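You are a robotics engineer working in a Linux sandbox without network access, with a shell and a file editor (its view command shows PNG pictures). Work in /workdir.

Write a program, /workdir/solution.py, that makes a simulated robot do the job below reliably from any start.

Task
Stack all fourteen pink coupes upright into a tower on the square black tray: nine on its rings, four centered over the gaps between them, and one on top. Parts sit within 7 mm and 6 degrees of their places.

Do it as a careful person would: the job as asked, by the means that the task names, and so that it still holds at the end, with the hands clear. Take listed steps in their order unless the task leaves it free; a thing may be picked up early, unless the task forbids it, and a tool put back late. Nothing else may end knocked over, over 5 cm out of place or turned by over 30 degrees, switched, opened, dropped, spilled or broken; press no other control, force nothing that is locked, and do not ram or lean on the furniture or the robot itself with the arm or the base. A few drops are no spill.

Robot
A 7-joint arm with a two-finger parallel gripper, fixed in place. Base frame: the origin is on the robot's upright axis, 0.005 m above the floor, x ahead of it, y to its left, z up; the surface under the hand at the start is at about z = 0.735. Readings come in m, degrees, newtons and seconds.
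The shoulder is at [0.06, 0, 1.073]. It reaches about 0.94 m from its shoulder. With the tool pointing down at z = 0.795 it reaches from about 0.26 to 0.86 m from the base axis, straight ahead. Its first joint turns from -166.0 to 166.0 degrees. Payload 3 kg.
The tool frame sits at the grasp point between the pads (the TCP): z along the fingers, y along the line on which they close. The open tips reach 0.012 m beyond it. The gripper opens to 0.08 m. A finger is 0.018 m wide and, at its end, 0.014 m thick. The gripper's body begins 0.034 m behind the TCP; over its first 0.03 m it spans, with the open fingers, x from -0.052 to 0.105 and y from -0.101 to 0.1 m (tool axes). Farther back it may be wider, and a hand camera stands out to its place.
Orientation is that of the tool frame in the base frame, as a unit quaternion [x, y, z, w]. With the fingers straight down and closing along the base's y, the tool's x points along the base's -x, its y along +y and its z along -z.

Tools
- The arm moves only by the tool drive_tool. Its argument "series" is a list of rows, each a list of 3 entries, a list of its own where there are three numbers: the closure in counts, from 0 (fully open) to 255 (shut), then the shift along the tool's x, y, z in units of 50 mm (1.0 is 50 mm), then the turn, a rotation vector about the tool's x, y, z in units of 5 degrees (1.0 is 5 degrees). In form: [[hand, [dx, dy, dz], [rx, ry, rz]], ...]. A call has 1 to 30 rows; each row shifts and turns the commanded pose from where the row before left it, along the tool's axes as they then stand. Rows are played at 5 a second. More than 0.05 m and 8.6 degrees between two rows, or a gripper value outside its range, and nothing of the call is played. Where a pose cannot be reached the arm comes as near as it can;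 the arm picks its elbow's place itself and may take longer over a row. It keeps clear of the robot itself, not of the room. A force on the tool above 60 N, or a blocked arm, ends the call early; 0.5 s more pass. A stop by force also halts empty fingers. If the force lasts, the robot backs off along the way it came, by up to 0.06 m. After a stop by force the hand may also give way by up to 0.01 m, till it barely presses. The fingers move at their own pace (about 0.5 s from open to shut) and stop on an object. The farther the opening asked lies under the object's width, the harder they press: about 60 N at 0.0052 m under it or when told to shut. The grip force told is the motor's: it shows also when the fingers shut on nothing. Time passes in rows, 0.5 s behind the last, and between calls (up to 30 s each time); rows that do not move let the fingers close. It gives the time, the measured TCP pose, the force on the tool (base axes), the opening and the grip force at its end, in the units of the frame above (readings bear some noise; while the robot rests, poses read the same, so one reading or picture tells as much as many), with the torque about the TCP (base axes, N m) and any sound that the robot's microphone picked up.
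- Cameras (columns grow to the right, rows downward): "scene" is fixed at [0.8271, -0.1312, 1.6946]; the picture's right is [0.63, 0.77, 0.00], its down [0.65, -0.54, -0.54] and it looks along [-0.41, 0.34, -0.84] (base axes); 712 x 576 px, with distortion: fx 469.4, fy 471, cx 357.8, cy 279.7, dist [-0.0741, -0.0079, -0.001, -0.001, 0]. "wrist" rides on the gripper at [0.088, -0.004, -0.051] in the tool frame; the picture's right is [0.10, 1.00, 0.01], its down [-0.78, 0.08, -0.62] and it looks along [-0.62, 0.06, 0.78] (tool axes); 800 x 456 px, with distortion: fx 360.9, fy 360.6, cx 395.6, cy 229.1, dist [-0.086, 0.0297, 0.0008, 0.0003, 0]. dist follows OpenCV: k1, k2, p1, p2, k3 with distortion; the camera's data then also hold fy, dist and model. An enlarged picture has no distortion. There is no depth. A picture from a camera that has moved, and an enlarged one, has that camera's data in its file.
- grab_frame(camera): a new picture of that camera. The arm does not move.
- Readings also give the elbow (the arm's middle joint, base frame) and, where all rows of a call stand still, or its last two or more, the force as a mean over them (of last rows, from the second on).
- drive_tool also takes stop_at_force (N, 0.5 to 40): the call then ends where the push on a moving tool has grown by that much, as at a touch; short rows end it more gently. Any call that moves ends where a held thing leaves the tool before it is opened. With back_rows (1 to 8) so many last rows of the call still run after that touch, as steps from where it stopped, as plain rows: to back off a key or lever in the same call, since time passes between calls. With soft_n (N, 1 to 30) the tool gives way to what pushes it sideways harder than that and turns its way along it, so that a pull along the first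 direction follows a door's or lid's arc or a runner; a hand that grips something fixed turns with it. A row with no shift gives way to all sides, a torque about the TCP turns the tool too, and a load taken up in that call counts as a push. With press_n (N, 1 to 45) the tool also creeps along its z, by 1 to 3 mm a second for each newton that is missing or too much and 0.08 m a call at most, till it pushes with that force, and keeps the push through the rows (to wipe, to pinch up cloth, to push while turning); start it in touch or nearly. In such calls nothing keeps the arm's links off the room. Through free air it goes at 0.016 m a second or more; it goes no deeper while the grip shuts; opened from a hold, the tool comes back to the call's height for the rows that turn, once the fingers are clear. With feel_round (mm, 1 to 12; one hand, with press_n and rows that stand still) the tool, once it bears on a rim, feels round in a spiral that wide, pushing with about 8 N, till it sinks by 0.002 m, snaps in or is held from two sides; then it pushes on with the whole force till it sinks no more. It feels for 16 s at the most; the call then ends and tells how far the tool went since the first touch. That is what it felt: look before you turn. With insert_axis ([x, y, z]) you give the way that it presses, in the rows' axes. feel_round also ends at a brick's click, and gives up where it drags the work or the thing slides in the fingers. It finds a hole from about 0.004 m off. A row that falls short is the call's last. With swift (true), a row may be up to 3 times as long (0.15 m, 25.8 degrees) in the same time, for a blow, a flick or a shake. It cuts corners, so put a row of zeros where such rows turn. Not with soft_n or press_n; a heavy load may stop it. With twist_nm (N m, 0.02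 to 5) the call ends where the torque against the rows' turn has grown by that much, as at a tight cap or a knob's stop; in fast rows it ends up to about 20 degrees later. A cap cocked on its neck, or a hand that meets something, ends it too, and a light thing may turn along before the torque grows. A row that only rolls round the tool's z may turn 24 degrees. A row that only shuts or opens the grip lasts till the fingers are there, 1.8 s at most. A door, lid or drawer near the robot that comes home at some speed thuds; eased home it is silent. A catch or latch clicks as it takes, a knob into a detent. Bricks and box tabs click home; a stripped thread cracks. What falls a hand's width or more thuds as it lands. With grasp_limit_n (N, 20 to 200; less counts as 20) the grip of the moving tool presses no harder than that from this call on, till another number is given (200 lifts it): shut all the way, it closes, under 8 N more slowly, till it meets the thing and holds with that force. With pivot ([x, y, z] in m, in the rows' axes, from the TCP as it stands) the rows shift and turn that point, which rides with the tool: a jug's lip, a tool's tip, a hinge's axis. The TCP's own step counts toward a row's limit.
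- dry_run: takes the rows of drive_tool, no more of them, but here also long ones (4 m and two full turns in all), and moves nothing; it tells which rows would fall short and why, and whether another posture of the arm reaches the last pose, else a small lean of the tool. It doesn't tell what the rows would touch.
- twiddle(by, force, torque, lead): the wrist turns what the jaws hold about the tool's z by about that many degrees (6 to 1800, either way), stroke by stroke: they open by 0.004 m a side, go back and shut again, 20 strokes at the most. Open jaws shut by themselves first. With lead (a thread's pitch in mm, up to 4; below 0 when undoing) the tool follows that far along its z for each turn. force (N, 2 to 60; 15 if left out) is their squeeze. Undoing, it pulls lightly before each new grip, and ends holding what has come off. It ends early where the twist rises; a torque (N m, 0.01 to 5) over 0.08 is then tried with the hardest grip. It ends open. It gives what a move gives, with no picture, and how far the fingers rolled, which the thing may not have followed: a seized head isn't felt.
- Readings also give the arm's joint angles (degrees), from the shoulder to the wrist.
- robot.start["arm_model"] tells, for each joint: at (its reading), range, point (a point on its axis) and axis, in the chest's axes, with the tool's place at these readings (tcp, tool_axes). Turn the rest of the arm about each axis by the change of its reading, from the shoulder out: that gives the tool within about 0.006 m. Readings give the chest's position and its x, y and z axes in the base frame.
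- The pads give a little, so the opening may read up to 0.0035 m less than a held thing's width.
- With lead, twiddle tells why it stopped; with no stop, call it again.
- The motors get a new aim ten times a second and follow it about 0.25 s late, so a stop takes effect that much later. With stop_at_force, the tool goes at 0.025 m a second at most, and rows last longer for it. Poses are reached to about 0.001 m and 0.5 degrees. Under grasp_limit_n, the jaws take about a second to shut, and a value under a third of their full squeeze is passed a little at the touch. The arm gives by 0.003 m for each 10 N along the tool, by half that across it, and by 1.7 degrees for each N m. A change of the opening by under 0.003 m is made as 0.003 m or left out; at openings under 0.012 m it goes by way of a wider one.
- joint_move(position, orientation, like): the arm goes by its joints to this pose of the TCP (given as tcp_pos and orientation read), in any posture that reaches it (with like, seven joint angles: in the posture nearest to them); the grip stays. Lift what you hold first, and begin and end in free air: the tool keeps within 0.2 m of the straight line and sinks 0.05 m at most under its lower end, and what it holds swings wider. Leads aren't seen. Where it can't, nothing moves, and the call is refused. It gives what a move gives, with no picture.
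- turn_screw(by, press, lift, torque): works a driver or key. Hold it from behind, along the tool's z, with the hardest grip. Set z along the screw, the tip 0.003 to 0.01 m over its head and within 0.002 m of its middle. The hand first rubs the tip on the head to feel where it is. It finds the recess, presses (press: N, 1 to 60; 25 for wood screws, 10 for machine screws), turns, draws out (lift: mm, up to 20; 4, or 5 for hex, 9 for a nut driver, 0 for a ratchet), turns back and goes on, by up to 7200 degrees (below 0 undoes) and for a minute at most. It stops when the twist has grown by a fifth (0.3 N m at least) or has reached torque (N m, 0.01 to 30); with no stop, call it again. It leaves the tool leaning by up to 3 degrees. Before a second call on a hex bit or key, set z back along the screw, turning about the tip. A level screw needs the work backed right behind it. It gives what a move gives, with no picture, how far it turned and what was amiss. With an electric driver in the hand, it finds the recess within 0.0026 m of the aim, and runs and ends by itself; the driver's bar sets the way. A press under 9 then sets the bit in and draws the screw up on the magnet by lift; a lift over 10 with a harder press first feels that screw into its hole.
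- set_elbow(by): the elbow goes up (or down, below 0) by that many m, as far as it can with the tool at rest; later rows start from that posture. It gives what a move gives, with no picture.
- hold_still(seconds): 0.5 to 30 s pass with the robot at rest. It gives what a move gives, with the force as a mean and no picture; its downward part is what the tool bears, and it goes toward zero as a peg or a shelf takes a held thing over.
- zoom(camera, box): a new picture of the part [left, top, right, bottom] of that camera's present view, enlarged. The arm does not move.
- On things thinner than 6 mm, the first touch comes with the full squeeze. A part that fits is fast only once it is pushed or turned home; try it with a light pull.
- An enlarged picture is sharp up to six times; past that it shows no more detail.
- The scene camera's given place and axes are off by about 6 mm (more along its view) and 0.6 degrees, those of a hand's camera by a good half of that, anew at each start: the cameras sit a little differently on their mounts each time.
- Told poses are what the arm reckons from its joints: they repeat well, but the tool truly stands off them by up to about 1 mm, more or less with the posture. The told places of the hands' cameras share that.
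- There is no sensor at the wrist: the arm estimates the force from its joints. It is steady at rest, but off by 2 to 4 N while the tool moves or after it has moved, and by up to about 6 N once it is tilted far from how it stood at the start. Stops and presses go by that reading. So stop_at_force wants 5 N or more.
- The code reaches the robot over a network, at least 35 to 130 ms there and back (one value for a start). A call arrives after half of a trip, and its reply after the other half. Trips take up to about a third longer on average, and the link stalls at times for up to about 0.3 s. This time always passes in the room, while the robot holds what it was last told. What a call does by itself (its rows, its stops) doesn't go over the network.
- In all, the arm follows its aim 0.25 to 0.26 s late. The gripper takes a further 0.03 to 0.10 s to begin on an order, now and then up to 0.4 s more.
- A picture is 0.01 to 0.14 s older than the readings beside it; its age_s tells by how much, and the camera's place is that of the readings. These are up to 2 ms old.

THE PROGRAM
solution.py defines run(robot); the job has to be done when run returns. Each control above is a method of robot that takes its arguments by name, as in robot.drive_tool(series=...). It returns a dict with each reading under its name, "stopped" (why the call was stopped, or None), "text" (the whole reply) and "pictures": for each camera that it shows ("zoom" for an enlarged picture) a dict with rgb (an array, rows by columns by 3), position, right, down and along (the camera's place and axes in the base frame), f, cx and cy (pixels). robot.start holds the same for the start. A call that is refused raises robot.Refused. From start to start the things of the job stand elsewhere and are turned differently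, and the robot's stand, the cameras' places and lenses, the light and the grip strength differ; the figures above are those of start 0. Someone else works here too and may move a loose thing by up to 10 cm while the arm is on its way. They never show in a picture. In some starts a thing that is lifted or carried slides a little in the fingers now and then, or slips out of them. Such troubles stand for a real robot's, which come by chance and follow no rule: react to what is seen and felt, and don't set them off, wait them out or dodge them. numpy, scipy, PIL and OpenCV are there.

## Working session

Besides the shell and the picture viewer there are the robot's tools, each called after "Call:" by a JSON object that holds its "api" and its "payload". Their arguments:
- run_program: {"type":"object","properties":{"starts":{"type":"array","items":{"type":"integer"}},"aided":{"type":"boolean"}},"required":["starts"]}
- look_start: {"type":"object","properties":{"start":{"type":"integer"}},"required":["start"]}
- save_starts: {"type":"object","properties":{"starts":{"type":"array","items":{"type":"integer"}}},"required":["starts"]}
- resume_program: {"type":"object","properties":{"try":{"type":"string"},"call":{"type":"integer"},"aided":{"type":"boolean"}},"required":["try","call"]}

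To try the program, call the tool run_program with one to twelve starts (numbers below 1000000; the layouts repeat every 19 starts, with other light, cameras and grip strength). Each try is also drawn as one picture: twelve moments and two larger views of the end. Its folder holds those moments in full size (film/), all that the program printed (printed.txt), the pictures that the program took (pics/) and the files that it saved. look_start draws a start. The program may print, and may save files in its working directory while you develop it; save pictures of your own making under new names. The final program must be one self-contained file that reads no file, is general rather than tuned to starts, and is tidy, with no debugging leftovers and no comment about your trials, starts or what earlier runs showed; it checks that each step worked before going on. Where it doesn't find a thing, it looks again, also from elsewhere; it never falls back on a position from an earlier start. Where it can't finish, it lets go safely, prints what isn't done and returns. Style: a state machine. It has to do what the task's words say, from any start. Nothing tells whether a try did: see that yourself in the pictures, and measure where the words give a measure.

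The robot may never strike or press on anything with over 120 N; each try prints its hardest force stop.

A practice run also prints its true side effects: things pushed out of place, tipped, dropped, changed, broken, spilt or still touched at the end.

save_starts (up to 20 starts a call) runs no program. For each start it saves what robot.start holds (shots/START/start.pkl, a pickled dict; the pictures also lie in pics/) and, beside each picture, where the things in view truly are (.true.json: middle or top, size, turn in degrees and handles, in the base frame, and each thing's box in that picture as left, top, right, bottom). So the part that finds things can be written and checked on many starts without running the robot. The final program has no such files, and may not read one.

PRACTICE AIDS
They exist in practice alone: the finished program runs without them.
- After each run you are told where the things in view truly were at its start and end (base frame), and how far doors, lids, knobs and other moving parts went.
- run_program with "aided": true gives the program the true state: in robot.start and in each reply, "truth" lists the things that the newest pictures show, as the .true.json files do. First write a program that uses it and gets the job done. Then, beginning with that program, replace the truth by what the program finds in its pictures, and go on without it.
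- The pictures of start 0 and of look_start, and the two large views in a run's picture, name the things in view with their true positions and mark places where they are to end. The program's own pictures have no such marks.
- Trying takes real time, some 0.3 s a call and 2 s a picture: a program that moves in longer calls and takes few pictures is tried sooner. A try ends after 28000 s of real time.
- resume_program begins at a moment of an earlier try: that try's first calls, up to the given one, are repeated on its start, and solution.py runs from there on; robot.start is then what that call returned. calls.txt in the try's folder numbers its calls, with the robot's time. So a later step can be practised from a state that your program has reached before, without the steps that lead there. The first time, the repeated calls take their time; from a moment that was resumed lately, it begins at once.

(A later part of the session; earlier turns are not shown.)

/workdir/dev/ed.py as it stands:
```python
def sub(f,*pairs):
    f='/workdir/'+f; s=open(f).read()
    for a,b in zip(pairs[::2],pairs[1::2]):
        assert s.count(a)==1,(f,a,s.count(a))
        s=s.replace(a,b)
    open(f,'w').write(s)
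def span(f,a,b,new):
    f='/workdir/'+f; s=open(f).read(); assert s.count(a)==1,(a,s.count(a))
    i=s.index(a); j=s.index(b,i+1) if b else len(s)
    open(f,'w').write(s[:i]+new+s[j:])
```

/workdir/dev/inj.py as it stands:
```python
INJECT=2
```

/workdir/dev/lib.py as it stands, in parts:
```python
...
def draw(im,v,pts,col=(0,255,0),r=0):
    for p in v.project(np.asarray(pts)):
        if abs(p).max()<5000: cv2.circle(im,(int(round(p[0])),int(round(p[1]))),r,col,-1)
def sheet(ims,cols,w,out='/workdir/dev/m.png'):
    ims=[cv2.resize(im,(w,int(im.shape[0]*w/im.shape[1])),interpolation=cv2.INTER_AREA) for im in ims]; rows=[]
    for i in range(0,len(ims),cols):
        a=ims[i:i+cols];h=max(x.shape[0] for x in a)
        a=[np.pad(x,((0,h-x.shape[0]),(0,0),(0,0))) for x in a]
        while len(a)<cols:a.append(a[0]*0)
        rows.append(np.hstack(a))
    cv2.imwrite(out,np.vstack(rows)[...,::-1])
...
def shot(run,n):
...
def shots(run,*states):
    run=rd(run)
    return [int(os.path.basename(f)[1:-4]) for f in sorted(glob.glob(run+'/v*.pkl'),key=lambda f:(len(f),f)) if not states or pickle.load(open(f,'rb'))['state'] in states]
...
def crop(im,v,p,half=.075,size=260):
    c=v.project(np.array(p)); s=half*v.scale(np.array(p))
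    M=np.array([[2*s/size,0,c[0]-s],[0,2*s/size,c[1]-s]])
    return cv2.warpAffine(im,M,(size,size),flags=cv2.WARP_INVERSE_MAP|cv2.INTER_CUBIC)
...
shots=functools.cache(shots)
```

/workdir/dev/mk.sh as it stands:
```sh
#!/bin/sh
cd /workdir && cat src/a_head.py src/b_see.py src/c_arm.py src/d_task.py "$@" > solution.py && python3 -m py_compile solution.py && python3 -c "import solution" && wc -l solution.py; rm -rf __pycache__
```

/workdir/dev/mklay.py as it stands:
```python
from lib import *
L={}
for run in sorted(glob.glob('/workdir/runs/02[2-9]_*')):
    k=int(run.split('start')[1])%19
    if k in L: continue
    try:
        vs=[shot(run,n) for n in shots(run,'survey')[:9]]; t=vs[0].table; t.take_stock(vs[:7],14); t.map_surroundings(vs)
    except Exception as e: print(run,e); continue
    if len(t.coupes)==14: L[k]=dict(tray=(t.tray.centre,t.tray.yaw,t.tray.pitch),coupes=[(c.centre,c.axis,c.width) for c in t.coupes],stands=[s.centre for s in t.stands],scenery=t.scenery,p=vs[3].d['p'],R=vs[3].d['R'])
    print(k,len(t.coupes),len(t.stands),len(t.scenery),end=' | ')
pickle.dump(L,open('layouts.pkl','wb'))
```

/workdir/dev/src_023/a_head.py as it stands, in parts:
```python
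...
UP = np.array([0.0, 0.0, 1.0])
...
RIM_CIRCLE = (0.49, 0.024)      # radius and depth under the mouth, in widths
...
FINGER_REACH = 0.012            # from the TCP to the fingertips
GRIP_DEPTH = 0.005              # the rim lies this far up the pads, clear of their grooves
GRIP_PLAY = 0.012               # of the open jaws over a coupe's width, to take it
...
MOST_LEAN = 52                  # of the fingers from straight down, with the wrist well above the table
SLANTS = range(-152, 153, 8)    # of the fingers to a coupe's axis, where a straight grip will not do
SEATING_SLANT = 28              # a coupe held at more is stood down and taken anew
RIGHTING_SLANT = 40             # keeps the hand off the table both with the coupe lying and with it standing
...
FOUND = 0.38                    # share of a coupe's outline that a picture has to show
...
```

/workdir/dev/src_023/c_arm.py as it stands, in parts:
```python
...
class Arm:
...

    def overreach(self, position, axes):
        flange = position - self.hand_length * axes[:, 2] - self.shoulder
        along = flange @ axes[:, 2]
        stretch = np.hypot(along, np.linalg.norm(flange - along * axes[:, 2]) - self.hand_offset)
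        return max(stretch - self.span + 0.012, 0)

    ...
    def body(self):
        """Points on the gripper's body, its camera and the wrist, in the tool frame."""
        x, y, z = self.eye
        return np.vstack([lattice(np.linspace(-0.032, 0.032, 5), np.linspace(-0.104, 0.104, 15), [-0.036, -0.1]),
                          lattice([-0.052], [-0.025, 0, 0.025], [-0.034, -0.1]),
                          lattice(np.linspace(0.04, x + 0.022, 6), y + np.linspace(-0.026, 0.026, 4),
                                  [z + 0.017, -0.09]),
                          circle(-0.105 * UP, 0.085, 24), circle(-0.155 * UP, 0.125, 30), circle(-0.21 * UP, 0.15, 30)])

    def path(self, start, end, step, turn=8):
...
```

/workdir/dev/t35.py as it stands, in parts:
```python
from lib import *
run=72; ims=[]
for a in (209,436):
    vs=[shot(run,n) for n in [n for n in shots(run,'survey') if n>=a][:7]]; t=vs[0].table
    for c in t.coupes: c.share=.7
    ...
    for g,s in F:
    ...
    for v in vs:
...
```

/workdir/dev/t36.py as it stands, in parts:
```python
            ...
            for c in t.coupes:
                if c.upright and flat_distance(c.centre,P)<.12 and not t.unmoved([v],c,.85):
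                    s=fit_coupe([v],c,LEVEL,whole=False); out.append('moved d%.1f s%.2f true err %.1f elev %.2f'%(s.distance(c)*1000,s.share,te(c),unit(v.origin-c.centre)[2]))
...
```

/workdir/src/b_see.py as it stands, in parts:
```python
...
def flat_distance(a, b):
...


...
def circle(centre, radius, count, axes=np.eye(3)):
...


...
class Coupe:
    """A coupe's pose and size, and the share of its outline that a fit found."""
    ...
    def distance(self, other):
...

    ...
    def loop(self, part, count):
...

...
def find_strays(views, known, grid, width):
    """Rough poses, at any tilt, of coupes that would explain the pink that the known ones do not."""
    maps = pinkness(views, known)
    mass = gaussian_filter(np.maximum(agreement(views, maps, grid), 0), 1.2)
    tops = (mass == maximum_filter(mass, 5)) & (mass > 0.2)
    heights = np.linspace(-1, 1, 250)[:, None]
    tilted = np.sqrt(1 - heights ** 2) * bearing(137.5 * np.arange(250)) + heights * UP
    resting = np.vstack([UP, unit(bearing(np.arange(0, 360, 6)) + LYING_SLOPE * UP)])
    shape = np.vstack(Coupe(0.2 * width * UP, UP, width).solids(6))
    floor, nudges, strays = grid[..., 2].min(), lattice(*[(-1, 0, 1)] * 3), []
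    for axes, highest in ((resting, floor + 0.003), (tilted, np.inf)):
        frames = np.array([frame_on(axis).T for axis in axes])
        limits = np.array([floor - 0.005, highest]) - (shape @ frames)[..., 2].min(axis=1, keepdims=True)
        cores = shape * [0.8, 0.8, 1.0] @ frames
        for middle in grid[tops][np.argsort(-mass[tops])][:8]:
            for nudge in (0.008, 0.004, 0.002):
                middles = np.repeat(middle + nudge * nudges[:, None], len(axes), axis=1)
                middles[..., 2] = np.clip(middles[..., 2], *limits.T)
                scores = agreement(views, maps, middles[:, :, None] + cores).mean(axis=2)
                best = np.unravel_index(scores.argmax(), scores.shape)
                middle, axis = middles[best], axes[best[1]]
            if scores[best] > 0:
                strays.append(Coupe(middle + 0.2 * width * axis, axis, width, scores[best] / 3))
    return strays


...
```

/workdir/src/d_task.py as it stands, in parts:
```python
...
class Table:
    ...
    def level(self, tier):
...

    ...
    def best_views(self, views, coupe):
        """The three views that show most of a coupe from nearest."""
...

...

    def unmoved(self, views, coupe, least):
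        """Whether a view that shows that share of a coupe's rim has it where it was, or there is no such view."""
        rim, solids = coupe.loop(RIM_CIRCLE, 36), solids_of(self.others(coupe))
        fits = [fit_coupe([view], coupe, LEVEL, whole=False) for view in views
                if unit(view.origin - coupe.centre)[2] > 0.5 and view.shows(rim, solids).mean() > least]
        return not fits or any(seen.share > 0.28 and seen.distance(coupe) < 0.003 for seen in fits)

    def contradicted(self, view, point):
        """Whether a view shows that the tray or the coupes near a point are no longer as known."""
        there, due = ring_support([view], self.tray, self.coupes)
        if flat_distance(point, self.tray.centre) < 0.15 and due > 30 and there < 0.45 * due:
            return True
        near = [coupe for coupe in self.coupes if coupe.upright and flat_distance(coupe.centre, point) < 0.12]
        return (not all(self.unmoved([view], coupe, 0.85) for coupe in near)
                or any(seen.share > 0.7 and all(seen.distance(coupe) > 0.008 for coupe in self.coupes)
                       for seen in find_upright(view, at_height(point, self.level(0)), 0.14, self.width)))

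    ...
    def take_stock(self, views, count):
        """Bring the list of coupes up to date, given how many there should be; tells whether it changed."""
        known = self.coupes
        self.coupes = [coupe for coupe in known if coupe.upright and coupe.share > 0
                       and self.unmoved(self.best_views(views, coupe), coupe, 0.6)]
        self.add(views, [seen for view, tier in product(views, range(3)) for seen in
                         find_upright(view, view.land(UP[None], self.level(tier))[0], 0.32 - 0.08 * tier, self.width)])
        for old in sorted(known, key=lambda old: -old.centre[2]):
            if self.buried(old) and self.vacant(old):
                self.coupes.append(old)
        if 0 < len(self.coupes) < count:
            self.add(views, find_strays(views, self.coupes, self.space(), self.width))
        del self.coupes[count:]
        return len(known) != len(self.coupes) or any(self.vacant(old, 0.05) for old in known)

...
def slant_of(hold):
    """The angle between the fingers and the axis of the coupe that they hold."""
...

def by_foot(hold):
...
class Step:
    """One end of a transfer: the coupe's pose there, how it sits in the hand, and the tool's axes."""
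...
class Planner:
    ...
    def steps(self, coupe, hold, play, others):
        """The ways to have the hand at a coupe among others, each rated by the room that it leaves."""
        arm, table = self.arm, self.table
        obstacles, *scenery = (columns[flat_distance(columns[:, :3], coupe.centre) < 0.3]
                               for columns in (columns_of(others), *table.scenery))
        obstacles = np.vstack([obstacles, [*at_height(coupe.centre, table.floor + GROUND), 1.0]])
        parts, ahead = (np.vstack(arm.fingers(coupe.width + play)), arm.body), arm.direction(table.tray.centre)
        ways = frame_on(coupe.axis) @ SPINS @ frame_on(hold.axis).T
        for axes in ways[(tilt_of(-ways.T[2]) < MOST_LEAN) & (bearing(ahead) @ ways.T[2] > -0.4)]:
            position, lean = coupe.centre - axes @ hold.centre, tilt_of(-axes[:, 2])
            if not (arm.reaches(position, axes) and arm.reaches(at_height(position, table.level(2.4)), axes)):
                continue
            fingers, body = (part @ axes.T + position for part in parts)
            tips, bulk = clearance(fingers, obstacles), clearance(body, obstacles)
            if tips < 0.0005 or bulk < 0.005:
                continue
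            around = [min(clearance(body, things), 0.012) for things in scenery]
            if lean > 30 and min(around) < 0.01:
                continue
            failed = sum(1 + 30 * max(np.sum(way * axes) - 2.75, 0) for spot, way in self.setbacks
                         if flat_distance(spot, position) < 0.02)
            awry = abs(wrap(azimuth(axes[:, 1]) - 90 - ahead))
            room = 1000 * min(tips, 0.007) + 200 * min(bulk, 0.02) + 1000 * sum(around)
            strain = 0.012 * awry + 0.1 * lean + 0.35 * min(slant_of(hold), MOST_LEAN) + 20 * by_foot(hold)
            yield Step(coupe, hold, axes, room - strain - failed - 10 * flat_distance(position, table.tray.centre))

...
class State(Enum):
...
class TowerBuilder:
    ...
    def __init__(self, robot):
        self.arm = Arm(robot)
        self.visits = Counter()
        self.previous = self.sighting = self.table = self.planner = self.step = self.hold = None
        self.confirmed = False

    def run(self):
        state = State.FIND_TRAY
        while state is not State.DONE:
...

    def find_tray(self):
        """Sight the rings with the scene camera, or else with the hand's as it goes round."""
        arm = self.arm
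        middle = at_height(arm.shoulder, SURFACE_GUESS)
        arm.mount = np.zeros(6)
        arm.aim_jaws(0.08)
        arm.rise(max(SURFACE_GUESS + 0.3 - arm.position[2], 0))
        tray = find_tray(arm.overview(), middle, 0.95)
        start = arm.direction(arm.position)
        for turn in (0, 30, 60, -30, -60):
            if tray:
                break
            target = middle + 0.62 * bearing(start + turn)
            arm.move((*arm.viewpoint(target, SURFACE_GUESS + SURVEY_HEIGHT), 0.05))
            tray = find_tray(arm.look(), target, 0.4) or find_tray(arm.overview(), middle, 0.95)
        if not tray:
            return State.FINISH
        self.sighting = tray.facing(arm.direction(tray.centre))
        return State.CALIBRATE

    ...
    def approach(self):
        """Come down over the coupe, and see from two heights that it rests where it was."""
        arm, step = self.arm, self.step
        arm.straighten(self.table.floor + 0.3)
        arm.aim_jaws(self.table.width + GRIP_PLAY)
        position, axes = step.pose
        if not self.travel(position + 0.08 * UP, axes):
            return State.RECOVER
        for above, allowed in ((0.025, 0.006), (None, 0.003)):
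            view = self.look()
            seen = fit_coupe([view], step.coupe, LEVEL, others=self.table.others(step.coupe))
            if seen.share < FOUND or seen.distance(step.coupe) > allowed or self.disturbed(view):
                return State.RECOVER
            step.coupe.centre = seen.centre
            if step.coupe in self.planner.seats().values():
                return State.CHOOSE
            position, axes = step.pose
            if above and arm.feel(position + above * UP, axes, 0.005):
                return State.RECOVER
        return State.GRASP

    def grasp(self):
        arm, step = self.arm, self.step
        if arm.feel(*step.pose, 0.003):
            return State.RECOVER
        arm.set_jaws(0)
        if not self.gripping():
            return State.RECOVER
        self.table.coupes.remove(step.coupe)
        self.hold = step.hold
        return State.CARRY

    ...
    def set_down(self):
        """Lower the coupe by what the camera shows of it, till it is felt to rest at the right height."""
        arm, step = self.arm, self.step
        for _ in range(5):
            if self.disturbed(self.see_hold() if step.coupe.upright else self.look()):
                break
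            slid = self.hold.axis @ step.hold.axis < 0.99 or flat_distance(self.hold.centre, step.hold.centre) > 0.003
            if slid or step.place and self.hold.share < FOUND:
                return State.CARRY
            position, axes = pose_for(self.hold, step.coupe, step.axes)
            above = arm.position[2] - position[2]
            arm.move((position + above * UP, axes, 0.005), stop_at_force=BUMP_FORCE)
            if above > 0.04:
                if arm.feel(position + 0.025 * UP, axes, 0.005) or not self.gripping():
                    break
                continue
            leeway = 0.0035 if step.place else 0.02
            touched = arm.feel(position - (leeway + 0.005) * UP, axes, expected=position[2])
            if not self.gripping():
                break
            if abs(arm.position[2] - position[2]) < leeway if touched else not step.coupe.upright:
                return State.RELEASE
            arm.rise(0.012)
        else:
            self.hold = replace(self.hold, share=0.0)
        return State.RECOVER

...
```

```bash
cd /workdir/dev; export OMP_NUM_THREADS=1; cat > e1.py <<'E'
from ed import *
A,B,C,D='src/a_head.py','src/b_see.py','src/c_arm.py','src/d_task.py'
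sub(A,"SEATING_SLANT = 28 ","SEATING_SLANT = 20 ")
sub(B,"((resting, floor + 0.003), (tilted, np.inf))","((resting, floor + 0.003), (-UP[None], floor + 0.003), (tilted, np.inf))")
sub(C,'''                          circle(-0.105 * UP, 0.085, 24), circle(-0.155 * UP, 0.125, 30), circle(-0.21 * UP, 0.15, 30)])
''','''                          *(circle(-behind * UP, radius, 36) for radius, behind in WRIST)])
''')
sub(A,"GRIP_DEPTH = 0.005 ","WRIST = [(0.085, 0.105), (0.125, 0.155), (0.16, 0.165), (0.19, 0.21)]   # radius that it sweeps, how far behind the TCP\nGRIP_DEPTH = 0.005 ")
sub(C,'''    def overreach(self, position, axes):
        flange = position - self.hand_length * axes[:, 2] - self.shoulder
''','''    def flange(self, position, axes):
        """From the shoulder to the back end of the hand."""
        return position - self.hand_length * axes[:, 2] - self.shoulder

    def overreach(self, position, axes):
        flange = self.flange(position, axes)
''')
sub(D,'''            if lean > 30 and min(around) < 0.01:
                continue
            failed = sum(1 + 30 * max(np.sum(way * axes) - 2.75, 0) for spot, way in self.setbacks
                         if flat_distance(spot, position) < 0.02)
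''','''            failed = sum(1 + 30 * max(np.sum(way * axes) - 2.75, 0) for spot, way in self.setbacks
                         if flat_distance(spot, position) < 0.02)
            if lean > 30 and (min(around) < 0.01 or failed > 12):
                continue
            cramp = max(0.47 - np.linalg.norm(arm.flange(position, axes)), 0)
''',"0.012 * awry + 0.1 * lean + 0.35","0.012 * awry + (0.1 + 2 * cramp) * lean + 0.35",
'''    def unmoved(self, views, coupe, least):''','''    def unmoved(self, views, coupe, least=0.6, allowed=0.003):''',
"seen.share > 0.28 and seen.distance(coupe) < 0.003","seen.share > 0.28 and seen.distance(coupe) < allowed",
"self.unmoved([view], coupe, 0.85)","self.unmoved([view], coupe, least=0.85, allowed=0.005)",
"self.best_views(views, coupe), coupe, 0.6)]","self.best_views(views, coupe), coupe)]",
'''        self.confirmed = False

    def run''','''        self.confirmed = False
        self.slides = 0

    def run''',
"        self.hold = step.hold\n","        self.hold, self.slides = step.hold, 0\n",
'''            slid = self.hold.axis @ step.hold.axis < 0.99 or flat_distance(self.hold.centre, step.hold.centre) > 0.003
            if slid or step.place and self.hold.share < FOUND:
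                return State.CARRY
''','''            if self.outdated():
                return State.CARRY
''','''    def find_tray(self):
''','''    def outdated(self):
        """Whether the coupe has slid so that the step needs planning anew; one that keeps sliding is stood aside."""
        hold, planned = self.hold, self.step.hold
        slid = hold.axis @ planned.axis < 0.99 or flat_distance(hold.centre, planned.centre) > 0.003
        self.slides += slid
        if self.slides > 3:
            self.hold = replace(hold, share=0.0)
        return slid and self.slides <= 3 or self.step.place and self.hold.share < FOUND

    def find_tray(self):
''',"for above, allowed in ((0.025, 0.006), (None, 0.003)):","for above, allowed in ((0.025, 0.008), (None, 0.004)):")
sub('dev/t36.py',"t.unmoved([v],c,.85)","t.unmoved([v],c,.85,.005)")
E
python3 e1.py; awk 'length>120{print FILENAME": "FNR}' ../src/*.py; cp layouts.pkl layouts_old.pkl; time python3 mklay.py; python3 t35.py | grep -v strays
```

```text
../src/d_task.py: 248
16 14 14 2 | 5 14 14 2 | 6 14 14 2 | 8 14 14 2 | 12 14 14 2 | 13 14 14 2 | 14 14 14 2 | 15 14 14 2 | 17 14 14 2 | 18 14 14 2 | [304.99 457.98 747.67] t162 s0.18 -> [305.05 458.62 749.04] t163 s0.21
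[305.96 452.36 816.69] t0 s0.16 -> [308.14 455.63 818.08] t3 s0.20
[305.96 454.36 738.3 ] t180 s0.13 -> [305.5  458.35 744.48] t179 s0.54
[300.18 450.37 818.69] t0 s0.12 -> [303.06 456.47 815.01] t1 s0.20
[298.18 438.37 740.3 ] t180 s0.08 -> [295.83 437.3  743.78] t177 s0.09
true [305.59 458.44 744.3 ] t179 s0.66
[304.99 457.98 747.67] t162 s0.18 -> [305.19 458.32 750.29] t163 s0.20
[305.96 452.36 816.69] t0 s0.17 -> [303.11 456.71 813.4 ] t1 s0.19
[305.96 454.36 738.3 ] t180 s0.13 -> [305.7  458.32 745.1 ] t179 s0.58
true [305.24 458.33 744.89] t179 s0.69
real	0m48.941s
user	0m46.391s
sys	0m1.494s
```

```bash
cd /workdir/dev; export OMP_NUM_THREADS=1; (timeout 560 python3 sim.py 'range(0,100)' > /tmp/s1.txt 2>&1 & timeout 560 python3 sim.py 'range(100,200)' > /tmp/s2.txt 2>&1; wait); cat /tmp/s1.txt /tmp/s2.txt | grep -c " ok "; grep -hv " ok " /tmp/s1.txt /tmp/s2.txt; sort -t' ' -k1 -n /tmp/s1.txt | head -12
```

```text
98
135 13 FAIL sss D L112 ssssssss D s 13s
0 17 ok   sss D sss D ssssss L96 L104 P48 s P48 s 23s
1 13 ok   sssssssss D ssss L88 P40 D P40 s 19s
2 17 ok   s D L104 ssssssssssss P48 s 11s
3 17 ok   ss D L104 sssssssssss P48 s 9s
4 16 ok   sssssss D ssss D s L88 P40 s P40 s 12s
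5 15 ok   D L88 P48 ssssssssss D ss8 P40 s 7s
6 13 ok   ssss D L88 P40 ss D L104 P40 ssssssss 14s
7 18 ok   ssssssss D ssss D P P P P L104 ssss P40 s P40 s 19s
8 16 ok   sss D P48 sssssssssss 6s
9 13 ok   ssss D ssssssss D L104 L88 P40 s P48 s 18s
10 16 ok   ss D s D P48 ssssssssss P48 s 10s
11 6 ok   sssssssssss D ss L88 P40 s 8s
```

```bash
cd /workdir/dev; export OMP_NUM_THREADS=1; cat > e1.py <<'E'
from ed import *
sub('src/d_task.py','''            strain = 0.012 * awry + (0.1 + 2 * cramp) * lean + 0.35 * min(slant_of(hold), MOST_LEAN) + 20 * by_foot(hold)
            yield Step(coupe, hold, axes, room - strain - failed - 10 * flat_distance(position, table.tray.centre))
''','''            strain = 0.012 * awry + (0.1 + 2 * cramp) * lean + 10 * flat_distance(position, table.tray.centre)
            risk = 0.35 * min(slant_of(hold), MOST_LEAN) + 20 * by_foot(hold) + failed
            yield Step(coupe, hold, axes, room - strain - risk)
''')
E
python3 e1.py; cat t21.py; python3 t21.py 135
```

```text
from sim import *
arm,t,P=world(pickle.load(open('/tmp/f%s.pkl'%sys.argv[1],'rb'))); P.reserve(); print('seats',len(P.seats()),'width',t.width)
for c in t.coupes:
    if c in P.seats().values(): continue
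    o=t.others(c); ps=list(P.picks(c,SLANTS,o))
    print(c.centre,'r %.2f'%np.linalg.norm(c.centre[:2]),'tilt %.0f'%tilt_of(c.axis),'rel %.0f'%wrap(azimuth(c.axis)-azimuth(c.centre)),'intr',t.intrudes(c),'way',P.in_way(c),'slants',sorted({round(slant_of(p.hold)*np.sign(-p.hold.axis[0])) for p in ps}),'free',len(list(P.picks(c,SLANTS,[]))),'' if c.upright else ('hc',P.handicap(c,o),[len(g) for g in P.beds(c)]))
seats 12 width 0.06145232835024386
[0.2  0.45 0.78] r 0.49 tilt 86 rel 148 intr False way False slants [] free 87 ('hc', 1, [32])
[0.23 0.41 0.78] r 0.47 tilt 86 rel 161 intr True way False slants [] free 87 ('hc', 3, [28, 7, 36])
```

View /tmp/f135.png

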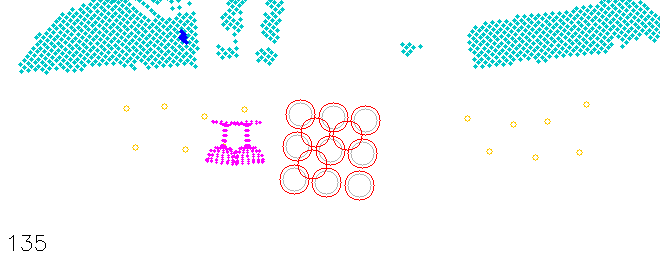

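```bash
cd /workdir; dev/mk.sh dev/trace.py dev/inj.py; df -h /workdir | tail -1
```

```text
1515 solution.py
/dev/vda        252G  6.7G   75G   9% /
```

Call:
{"api": "run_program", "payload": {"starts": [70,72,76,77,78,79,80,83], "aided": true}}

```text
start 70: the program ran to its end; ended at 1053 s after 621 calls; force stops 0; side effects: none; picture: runs/025_start70/film.png
truly, at the start (base frame, m): square drip tray middle [0.414, 0.295, 0.754], turned -55.0 degrees; tasting coupe middle [0.156, 0.672, 0.793], turned 89.0 degrees; tasting coupe middle [0.101, 0.604, 0.793], turned 14.0 degrees; tasting coupe middle [0.211, 0.616, 0.793], turned 73.0 degrees; tasting coupe middle [0.168, 0.515, 0.793], turned -160.0 degrees; tasting coupe middle [0.252, 0.532, 0.793], turned -11.0 degrees; tasting coupe middle [0.227, 0.457, 0.793], turned -141.0 degrees; tasting coupe middle [0.319, 0.476, 0.793], turned -77.0 degrees; tasting coupe middle [0.577, 0.14, 0.793], turned -97.0 degrees; tasting coupe middle [0.55, 0.058, 0.793], turned -54.0 degrees; tasting coupe middle [0.63, 0.057, 0.793], turned 163.0 degrees; tasting coupe middle [0.605, -0.03, 0.793], turned 174.0 degrees; tasting coupe middle [0.685, 0.002, 0.793], turned 39.0 degrees; tasting coupe middle [0.675, -0.095, 0.793], turned 94.0 degrees; tasting coupe middle [0.767, -0.036, 0.793], turned 169.0 degrees; serving tray middle [0.189, 0.554, 0.754], turned -50.0 degrees
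truly, at the end (base frame, m): square drip tray middle [0.414, 0.295, 0.754], turned -55.0 degrees; tasting coupe middle [0.46, 0.286, 0.872], turned 164.0 degrees; tasting coupe middle [0.398, 0.205, 0.792], turned -36.0 degrees; tasting coupe middle [0.369, 0.303, 0.872], turned 73.0 degrees; tasting coupe middle [0.429, 0.385, 0.792], turned -113.0 degrees; tasting coupe middle [0.361, 0.257, 0.792], turned -11.0 degrees; tasting coupe middle [0.452, 0.241, 0.792], turned -71.0 degrees; tasting coupe middle [0.414, 0.294, 0.792], turned -62.0 degrees; tasting coupe middle [0.324, 0.31, 0.792], turned 5.0 degrees; tasting coupe middle [0.377, 0.348, 0.792], turned -10.0 degrees; tasting coupe middle [0.405, 0.25, 0.872], turned 3.0 degrees; tasting coupe middle [0.467, 0.331, 0.792], turned 120.0 degrees; tasting coupe middle [0.504, 0.279, 0.792], turned -12.0 degrees; tasting coupe middle [0.415, 0.295, 0.952], turned -32.0 degrees; tasting coupe middle [0.422, 0.34, 0.872], turned 140.0 degrees
drop at 6 call 167
drop at 9 call 360
The tower stands.
FIN1 CAL1 SUR11 CHO26 APP24 GRA22 CAR22 SET20 REL19 REC5 FIN1
WORST 1.3 0

start 72: the program ran to its end; ended at 942 s after 543 calls; force stops 0; side effects: none; picture: runs/025_start72/film.png
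truly, at the start (base frame, m): square drip tray middle [0.543, 0.353, 0.745], turned -54.0 degrees; tasting coupe middle [0.201, 0.696, 0.784], turned -92.0 degrees; tasting coupe middle [0.149, 0.606, 0.784], turned 164.0 degrees; tasting coupe middle [0.248, 0.628, 0.784], turned 71.0 degrees; tasting coupe middle [0.22, 0.54, 0.784], turned -14.0 degrees; tasting coupe middle [0.305, 0.566, 0.784], turned 128.0 degrees; tasting coupe middle [0.296, 0.457, 0.784], turned -169.0 degrees; tasting coupe middle [0.37, 0.482, 0.784], turned 7.0 degrees; tasting coupe middle [0.694, 0.223, 0.784], turned -31.0 degrees; tasting coupe middle [0.643, 0.159, 0.784], turned -132.0 degrees; tasting coupe middle [0.743, 0.164, 0.784], turned 97.0 degrees; tasting coupe middle [0.723, 0.06, 0.784], turned -105.0 degrees; tasting coupe middle [0.807, 0.075, 0.784], turned 138.0 degrees; tasting coupe middle [0.775, 0.002, 0.784], turned -109.0 degrees; tasting coupe middle [0.853, 0.001, 0.784], turned 103.0 degrees; gold z letter middle [0.525, 0.573, 0.776], turned -47.0 degrees
truly, at the end (base frame, m): square drip tray middle [0.543, 0.353, 0.745], turned -54.0 degrees; tasting coupe middle [0.498, 0.361, 0.862], turned -91.0 degrees; tasting coupe middle [0.587, 0.344, 0.862], turned -144.0 degrees; tasting coupe middle [0.55, 0.398, 0.862], turned 43.0 degrees; tasting coupe middle [0.491, 0.315, 0.783], turned -58.0 degrees; tasting coupe middle [0.543, 0.353, 0.942], turned -118.0 degrees; tasting coupe middle [0.594, 0.39, 0.783], turned -169.0 degrees; tasting coupe middle [0.542, 0.351, 0.783], turned 7.0 degrees; tasting coupe middle [0.529, 0.262, 0.783], turned 68.0 degrees; tasting coupe middle [0.505, 0.405, 0.783], turned 125.0 degrees; tasting coupe middle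 [0.581, 0.302, 0.783], turned 52.0 degrees; tasting coupe middle [0.557, 0.444, 0.783], turned -121.0 degrees; tasting coupe middle [0.632, 0.338, 0.783], turned 73.0 degrees; tasting coupe middle [0.452, 0.366, 0.783], turned -64.0 degrees; tasting coupe middle [0.535, 0.305, 0.862], turned 149.0 degrees
drop at 2 call 79
drop at 5 call 245
The tower stands.
FIN1 CAL1 SUR10 CHO23 APP21 GRA20 CAR22 SET20 REL18 REC3 FIN1
WORST 3.0 0

start 76: the program ran to its end; ended at 1095 s after 623 calls; force stops 0; side effects: ct coupe5 on the floor; picture: runs/025_start76/film.png
truly, at the start (base frame, m): square drip tray middle [0.433, 0.402, 0.74], turned -46.0 degrees; tasting coupe middle [0.073, 0.762, 0.775], turned 120.0 degrees; tasting coupe middle [0.072, 0.653, 0.775], turned -164.0 degrees; tasting coupe middle [0.166, 0.671, 0.775], turned 57.0 degrees; tasting coupe middle [0.147, 0.576, 0.775], turned 163.0 degrees; tasting coupe middle [0.21, 0.601, 0.775], turned -144.0 degrees; tasting coupe middle [0.189, 0.511, 0.775], turned 114.0 degrees; tasting coupe middle [0.274, 0.568, 0.775], turned 148.0 degrees; tasting coupe middle [0.578, 0.257, 0.775], turned 49.0 degrees; tasting coupe middle [0.548, 0.17, 0.775], turned 93.0 degrees; tasting coupe middle [0.63, 0.213, 0.775], turned 73.0 degrees; tasting coupe middle [0.613, 0.121, 0.775], turned 26.0 degrees; tasting coupe middle [0.717, 0.148, 0.775], turned -32.0 degrees; tasting coupe middle [0.697, 0.047, 0.775], turned 38.0 degrees; tasting coupe middle [0.807, 0.072, 0.775], turned -156.0 degrees; serving tray middle [0.152, 0.619, 0.74], turned -45.0 degrees
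truly, at the end (base frame, m): square drip tray middle [0.433, 0.402, 0.74], turned -46.0 degrees; tasting coupe middle [0.393, 0.404, 0.844], turned 120.0 degrees; tasting coupe middle [0.434, 0.444, 0.844], turned -167.0 degrees; tasting coupe middle [0.393, 0.444, 0.774], turned 106.0 degrees; tasting coupe middle [0.432, 0.361, 0.844], turned 15.0 degrees; tasting coupe middle [0.432, 0.403, 0.774], turned -124.0 degrees; tasting coupe middle [0.473, 0.442, 0.774], turned 150.0 degrees; tasting coupe middle [0.512, 0.402, 0.774], turned -4.0 degrees; tasting coupe middle [0.474, 0.361, 0.774], turned 156.0 degrees; tasting coupe middle [0.431, 0.321, 0.774], turned 135.0 degrees; tasting coupe middle [0.392, 0.362, 0.774], turned 57.0 degrees; tasting coupe middle [0.434, 0.483, 0.774], turned 13.0 degrees; tasting coupe middle [0.352, 0.404, 0.774], turned 83.0 degrees; tasting coupe middle [0.474, 0.402, 0.844], turned -106.0 degrees
drop at 4 call 133
drop at 6 call 247
Not done: 1 of the tower's places lack an upright coupe.
FIN1 CAL1 SUR10 CHO26 APP25 GRA23 CAR23 SET20 REL20 REC5 FIN1
WORST 81.1 0

start 77: the program ran to its end; ended at 759 s after 422 calls; force stops 0; side effects: none; picture: runs/025_start77/film.png
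truly, at the start (base frame, m): square drip tray middle [0.455, 0.335, 0.745], turned -30.0 degrees; tasting coupe middle [0.096, 0.652, 0.783], turned 139.0 degrees; tasting coupe middle [0.102, 0.578, 0.783], turned 30.0 degrees; tasting coupe middle [0.172, 0.614, 0.783], turned -146.0 degrees; tasting coupe middle [0.175, 0.513, 0.783], turned -172.0 degrees; tasting coupe middle [0.24, 0.571, 0.783], turned -129.0 degrees; tasting coupe middle [0.242, 0.478, 0.783], turned 23.0 degrees; tasting coupe middle [0.345, 0.512, 0.783], turned -4.0 degrees; tasting coupe middle [0.645, 0.195, 0.783], turned 136.0 degrees; tasting coupe middle [0.627, 0.109, 0.783], turned -136.0 degrees; tasting coupe middle [0.707, 0.133, 0.783], turned -30.0 degrees; tasting coupe middle [0.717, 0.03, 0.783], turned 23.0 degrees; tasting coupe middle [0.787, 0.066, 0.783], turned 176.0 degrees; tasting coupe middle [0.78, -0.012, 0.783], turned 72.0 degrees; tasting coupe middle [0.848, 0.023, 0.783], turned 120.0 degrees; serving tray middle [0.734, 0.075, 0.745], turned -36.0 degrees
truly, at the end (base frame, m): square drip tray middle [0.455, 0.335, 0.745], turned -30.0 degrees; tasting coupe middle [0.412, 0.322, 0.86], turned 140.0 degrees; tasting coupe middle [0.478, 0.248, 0.782], turned -1.0 degrees; tasting coupe middle [0.541, 0.357, 0.782], turned 4.0 degrees; tasting coupe middle [0.431, 0.421, 0.782], turned -108.0 degrees; tasting coupe middle [0.455, 0.335, 0.938], turned -90.0 degrees; tasting coupe middle [0.4, 0.366, 0.782], turned 8.0 degrees; tasting coupe middle [0.456, 0.334, 0.782], turned -4.0 degrees; tasting coupe middle [0.487, 0.389, 0.782], turned 166.0 degrees; tasting coupe middle [0.509, 0.304, 0.782], turned -166.0 degrees; tasting coupe middle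 [0.424, 0.279, 0.782], turned -30.0 degrees; tasting coupe middle [0.368, 0.312, 0.782], turned 107.0 degrees; tasting coupe middle [0.499, 0.347, 0.86], turned 152.0 degrees; tasting coupe middle [0.444, 0.377, 0.86], turned 72.0 degrees; tasting coupe middle [0.466, 0.292, 0.86], turned 94.0 degrees
drop at 1 call 63
drop at 6 call 172
The tower stands.
FIN1 CAL1 SUR7 CHO20 APP18 GRA18 CAR18 SET15 REL15 REC3 FIN1
WORST 1.5 0

start 78: the program ran to its end; ended at 673 s after 403 calls; force stops 0; side effects: none; picture: runs/025_start78/film.png
truly, at the start (base frame, m): square drip tray middle [0.48, 0.322, 0.749], turned -66.0 degrees; tasting coupe middle [0.173, 0.723, 0.785], turned 38.0 degrees; tasting coupe middle [0.124, 0.655, 0.785], turned -127.0 degrees; tasting coupe middle [0.194, 0.636, 0.785], turned 172.0 degrees; tasting coupe middle [0.155, 0.576, 0.785], turned 59.0 degrees; tasting coupe middle [0.228, 0.558, 0.785], turned -48.0 degrees; tasting coupe middle [0.196, 0.46, 0.785], turned -39.0 degrees; tasting coupe middle [0.267, 0.487, 0.785], turned 88.0 degrees; tasting coupe middle [0.612, 0.198, 0.785], turned -174.0 degrees; tasting coupe middle [0.572, 0.105, 0.785], turned -139.0 degrees; tasting coupe middle [0.638, 0.131, 0.785], turned -53.0 degrees; tasting coupe middle [0.608, 0.026, 0.785], turned 11.0 degrees; tasting coupe middle [0.706, 0.036, 0.785], turned 144.0 degrees; tasting coupe middle [0.648, -0.055, 0.785], turned -168.0 degrees; tasting coupe middle [0.723, -0.05, 0.785], turned 43.0 degrees; serving tray middle [0.188, 0.578, 0.749], turned -66.0 degrees
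truly, at the end (base frame, m): square drip tray middle [0.48, 0.322, 0.749], turned -66.0 degrees; tasting coupe middle [0.48, 0.321, 0.934], turned 22.0 degrees; tasting coupe middle [0.465, 0.281, 0.859], turned -92.0 degrees; tasting coupe middle [0.52, 0.304, 0.859], turned -148.0 degrees; tasting coupe middle [0.496, 0.361, 0.859], turned 50.0 degrees; tasting coupe middle [0.56, 0.288, 0.785], turned -18.0 degrees; tasting coupe middle [0.424, 0.296, 0.785], turned -134.0 degrees; tasting coupe middle [0.504, 0.264, 0.785], turned 108.0 degrees; tasting coupe middle [0.536, 0.346, 0.785], turned -119.0 degrees; tasting coupe middle [0.48, 0.321, 0.785], turned -139.0 degrees; tasting coupe middle [0.457, 0.378, 0.785], turned -105.0 degrees; tasting coupe middle [0.4, 0.352, 0.785], turned 179.0 degrees; tasting coupe middle [0.45, 0.242, 0.785], turned 136.0 degrees; tasting coupe middle [0.441, 0.337, 0.859], turned 43.0 degrees
drop at 2 call 80
drop at 4 call 139
The tower stands.
FIN1 CAL1 SUR6 CHO19 APP17 GRA17 CAR17 SET15 REL15 REC2 FIN1
WORST 59.0 0

start 79: the program ran to its end; ended at 936 s after 571 calls; force stops 0; side effects: none; picture: runs/025_start79/film.png
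truly, at the start (base frame, m): square drip tray middle [0.33, 0.365, 0.742], turned -50.0 degrees; tasting coupe middle [0.047, 0.748, 0.78], turned 107.0 degrees; tasting coupe middle [-0.02, 0.669, 0.78], turned -100.0 degrees; tasting coupe middle [0.102, 0.679, 0.78], turned -7.0 degrees; tasting coupe middle [0.045, 0.609, 0.78], turned 109.0 degrees; tasting coupe middle [0.147, 0.599, 0.78], turned -23.0 degrees; tasting coupe middle [0.116, 0.504, 0.78], turned 163.0 degrees; tasting coupe middle [0.199, 0.545, 0.78], turned 67.0 degrees; tasting coupe middle [0.518, 0.245, 0.78], turned 173.0 degrees; tasting coupe middle [0.461, 0.172, 0.78], turned -79.0 degrees; tasting coupe middle [0.572, 0.158, 0.78], turned -14.0 degrees; tasting coupe middle [0.514, 0.093, 0.78], turned 115.0 degrees; tasting coupe middle [0.603, 0.08, 0.78], turned -77.0 degrees; tasting coupe middle [0.575, 0.013, 0.78], turned -128.0 degrees; tasting coupe middle [0.677, 0.029, 0.78], turned -138.0 degrees; serving tray middle [0.555, 0.11, 0.742], turned -55.0 degrees
truly, at the end (base frame, m): square drip tray middle [0.33, 0.365, 0.742], turned -50.0 degrees; tasting coupe middle [0.327, 0.319, 0.858], turned 147.0 degrees; tasting coupe middle [0.333, 0.411, 0.858], turned -100.0 degrees; tasting coupe middle [0.285, 0.369, 0.858], turned 3.0 degrees; tasting coupe middle [0.421, 0.358, 0.779], turned 138.0 degrees; tasting coupe middle [0.373, 0.316, 0.779], turned -85.0 degrees; tasting coupe middle [0.288, 0.413, 0.779], turned -162.0 degrees; tasting coupe middle [0.33, 0.365, 0.937], turned 130.0 degrees; tasting coupe middle [0.331, 0.364, 0.779], turned 173.0 degrees; tasting coupe middle [0.379, 0.406, 0.779], turned -79.0 degrees; tasting coupe middle [0.282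, 0.324, 0.779], turned -15.0 degrees; tasting coupe middle [0.337, 0.456, 0.779], turned 48.0 degrees; tasting coupe middle [0.24, 0.371, 0.779], turned -47.0 degrees; tasting coupe middle [0.324, 0.275, 0.779], turned 172.0 degrees; tasting coupe middle [0.376, 0.361, 0.858], turned -104.0 degrees
drop at 3 call 97
drop at 13 call 447
The tower stands.
FIN1 CAL1 SUR9 CHO23 APP21 GRA21 CAR23 SET20 REL18 REC3 FIN1
WORST 1.9 0

start 80: the program ran to its end; ended at 802 s after 500 calls; force stops 0; side effects: none; picture: runs/025_start80/film.png
truly, at the start (base frame, m): square drip tray middle [0.362, 0.423, 0.737], turned -65.0 degrees; tasting coupe middle [0.075, 0.798, 0.772], turned 48.0 degrees; tasting coupe middle [0.05, 0.731, 0.772], turned 23.0 degrees; tasting coupe middle [0.128, 0.724, 0.772], turned -102.0 degrees; tasting coupe middle [0.099, 0.639, 0.772], turned 160.0 degrees; tasting coupe middle [0.191, 0.673, 0.772], turned 71.0 degrees; tasting coupe middle [0.176, 0.57, 0.772], turned 78.0 degrees; tasting coupe middle [0.245, 0.574, 0.772], turned 166.0 degrees; tasting coupe middle [0.502, 0.284, 0.772], turned 89.0 degrees; tasting coupe middle [0.474, 0.21, 0.772], turned -162.0 degrees; tasting coupe middle [0.549, 0.232, 0.772], turned 21.0 degrees; tasting coupe middle [0.533, 0.155, 0.772], turned -48.0 degrees; tasting coupe middle [0.616, 0.14, 0.772], turned -8.0 degrees; tasting coupe middle [0.594, 0.069, 0.772], turned 13.0 degrees; tasting coupe middle [0.696, 0.066, 0.772], turned -133.0 degrees; serving tray middle [0.576, 0.166, 0.738], turned -51.0 degrees
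truly, at the end (base frame, m): square drip tray middle [0.362, 0.423, 0.737], turned -65.0 degrees; tasting coupe middle [0.362, 0.422, 0.911], turned 48.0 degrees; tasting coupe middle [0.324, 0.437, 0.841], turned -12.0 degrees; tasting coupe middle [0.376, 0.46, 0.841], turned -101.0 degrees; tasting coupe middle [0.438, 0.395, 0.77], turned 176.0 degrees; tasting coupe middle [0.388, 0.498, 0.77], turned 66.0 degrees; tasting coupe middle [0.387, 0.371, 0.77], turned 98.0 degrees; tasting coupe middle [0.362, 0.422, 0.77], turned 165.0 degrees; tasting coupe middle [0.285, 0.449, 0.77], turned 138.0 degrees; tasting coupe middle [0.414, 0.447, 0.77], turned 154.0 degrees; tasting coupe middle [0.337, 0.474, 0.77], turned 36.0 degrees; tasting coupe middle [0.31, 0.398, 0.77], turned -124.0 degrees; tasting coupe middle [0.335, 0.346, 0.77], turned -81.0 degrees; tasting coupe middle [0.4, 0.408, 0.841], turned 37.0 degrees; tasting coupe middle [0.349, 0.384, 0.841], turned -117.0 degrees
drop at 1 call 62
drop at 11 call 401
The tower stands.
FIN1 CAL1 SUR9 CHO21 APP19 GRA18 CAR18 SET16 REL16 REC3 FIN1
WORST 2.0 0

start 83: the program ran to its end; ended at 866 s after 492 calls; force stops 0; side effects: none; picture: runs/025_start83/film.png
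truly, at the start (base frame, m): square drip tray middle [0.413, 0.348, 0.741], turned -41.0 degrees; tasting coupe middle [0.147, 0.698, 0.778], turned 19.0 degrees; tasting coupe middle [0.097, 0.608, 0.778], turned 118.0 degrees; tasting coupe middle [0.166, 0.624, 0.778], turned 64.0 degrees; tasting coupe middle [0.153, 0.547, 0.778], turned -41.0 degrees; tasting coupe middle [0.237, 0.556, 0.778], turned -147.0 degrees; tasting coupe middle [0.198, 0.491, 0.778], turned 45.0 degrees; tasting coupe middle [0.278, 0.489, 0.778], turned 128.0 degrees; tasting coupe middle [0.558, 0.193, 0.778], turned -51.0 degrees; tasting coupe middle [0.515, 0.13, 0.778], turned 76.0 degrees; tasting coupe middle [0.608, 0.137, 0.778], turned 110.0 degrees; tasting coupe middle [0.585, 0.064, 0.778], turned -43.0 degrees; tasting coupe middle [0.669, 0.061, 0.778], turned 66.0 degrees; tasting coupe middle [0.664, -0.025, 0.778], turned -95.0 degrees; tasting coupe middle [0.735, -0.009, 0.778], turned 88.0 degrees; gold z letter middle [0.412, 0.564, 0.773], turned -44.0 degrees
truly, at the end (base frame, m): square drip tray middle [0.413, 0.348, 0.741], turned -41.0 degrees; tasting coupe middle [0.415, 0.305, 0.852], turned -27.0 degrees; tasting coupe middle [0.41, 0.392, 0.852], turned 119.0 degrees; tasting coupe middle [0.326, 0.342, 0.777], turned 109.0 degrees; tasting coupe middle [0.499, 0.354, 0.777], turned -106.0 degrees; tasting coupe middle [0.367, 0.388, 0.777], turned -93.0 degrees; tasting coupe middle [0.374, 0.301, 0.777], turned 10.0 degrees; tasting coupe middle [0.412, 0.348, 0.777], turned 113.0 degrees; tasting coupe middle [0.413, 0.349, 0.927], turned 54.0 degrees; tasting coupe middle [0.453, 0.394, 0.777], turned 76.0 degrees; tasting coupe middle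 [0.459, 0.308, 0.777], turned 65.0 degrees; tasting coupe middle [0.407, 0.434, 0.777], turned 11.0 degrees; tasting coupe middle [0.419, 0.262, 0.777], turned 113.0 degrees; tasting coupe middle [0.455, 0.352, 0.852], turned -140.0 degrees; tasting coupe middle [0.37, 0.346, 0.852], turned 88.0 degrees
drop at 2 call 79
drop at 8 call 246
The tower stands.
FIN1 CAL1 SUR9 CHO21 APP19 GRA19 CAR19 SET17 REL17 REC2 FIN1
WORST 1.4 0
```

```bash
cd /workdir/dev; export OMP_NUM_THREADS=1; python3 st.py 76 | grep -v "STOCK 13" | cut -c1-170; grep -c blocked ../runs/025*/log.txt | grep -v ":0"; grep "TRUE tasting coupe \[0.51., 0.40" ../runs/025_start78/log.txt; tail -2 ../runs/025_start78/log.txt; python3 - <<'E'
from lib import *
ims=[]
for n in shots(78,'survey')[-6:-1]:
    v=shot(78,n); im=v.rgb.copy(); draw(im,v,Coupe(np.array([.512,.401,v.table.level(0)]),UP,v.table.width).loop(RIM_CIRCLE,24),(0,0,255),1); ims.append(crop(im,v,[.48,.322,.83],.15,300))
sheet(ims,5,300)
E
```

```text
== 025_start76
59 APPROACH->RECOVER fit [273.1 569. 809.1] t0 s0.08 d [ 0.7 -0.3 0. ]
132 INJECT row 9 of 13
132 coupe [0.347, 0.374, 0.764] 86
134 CARRY->RECOVER #134 drive t229 [391.2 364.3 928.1] F [-0.6, 0.6, 0.9] op 0.0 10.5 injected
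150 STOCK 14 changed True cpu 11.3 [369.8 348.5 766.5] t86 s0.56
174 next_pick cpu 0.5 ([369.8 348.5 766.5] t86 s0.56, None, slant 104 twist 77 lean 18)
180 laying cpu 0.0 ([558. 240.1 766. ] t110 s0.00, None, slant 104 twist -4 lean 8)
188 coupe [0.593, 0.255, 0.765] 86
206 STOCK 14 changed True cpu 11.7 [559.4 242.9 766.3] t86 s0.80
246 INJECT row 10 of 17
246 coupe [0.358, 0.479, 0.762] 82
248 CARRY->RECOVER #248 drive t424 [412.5 450.3 929.5] F [-0.7, -0.3, 0.7] op 0.0 19.7 injected
265 STOCK 14 changed True cpu 12.6 [559.1 242.7 767.3] t86 s0.83|[383.1 457. 768.4] t82 s0.67
290 coupe [0.398, 0.446, 0.888] 83
293 coupe [0.396, 0.447, 0.788] 84
296 coupe [0.397, 0.447, 0.764] 85
305 next_pick cpu 1.2 ([383.1 457. 768.4] t82 s0.67, None, slant 104 twist 79 lean 22)
307 APPROACH->RECOVER fit [381.2 457.8 768.4] t82 s0.11 d [-1.8 0.8 0. ]
323 STOCK 14 changed True cpu 15.1 [559.1 242.8 767. ] t86 s0.83|[416.4 419.6 767.7] t85 s0.46
346 next_pick cpu 1.4 ([416.4 419.6 767.7] t85 s0.46, None, slant 112 twist 73 lean 27)
352 laying cpu 0.1 ([241.2 555.7 766. ] t110 s0.00, None, slant 112 twist -33 lean 2)
360 coupe [0.267, 0.573, 0.762] 82
379 STOCK 14 changed True cpu 14.4 [237.1 552.5 767.4] t83 s0.82|[559.4 242.7 766.9] t86 s0.81
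446 STOCK 14 changed False cpu 14.3 [237. 552.4 767.4] t83 s0.82|[559.3 242.8 766.5] t86 s0.81
503 next_pick cpu 1.2 ([237. 552.4 767.4] t83 s0.82, None, slant 40 twist 145 lean 43)
511 parking cpu 0.6 ([629.3 208.5 809.1] t0 s0.70, None, slant 40 twist 25 lean 40)
514 HOLD [-0.8 0.7 -6. ] [-34.8 0.7] 0.80
517 HOLD [-1. 0.9 -5.8] [-35. 0.9] 0.83
555 STOCK 14 changed False cpu 11.8 [559.5 243.1 766.2] t87 s0.82
563 next_pick cpu 1.1 ([559.5 243.1 766.2] t87 s0.82, None, slant 40 twist 178 lean 47)
570 parking cpu 0.4 ([582.3 250.5 809.1] t0 s0.62, None, slant 40 twist 24 lean 40)
572 CARRY->RECOVER #572 drive t996 [582.6 249.9 929.1] F [-1.0, 0.9, 1.8] op 0.048 17.5
572 coupe [0.536, -0.01, 0.722] 17
573 coupe [0.516, -0.825, 0.02] 86
619 next_pick cpu 0.0 None
  TRUE tasting coupe [0.511, 0.401, 0.785] 0
ERRS [(1.0, 0), (0.9, 0), (1.8, 0), (2.6, 0), (1.4, 0), (59.0, 0), (3.2, 0), (0.8, 0), (0.8, 0), (1.4, 0), (2.7, 0), (1.3, 0), (1.2, 0), (1.1, 0)]
WORST 59.0 0
```

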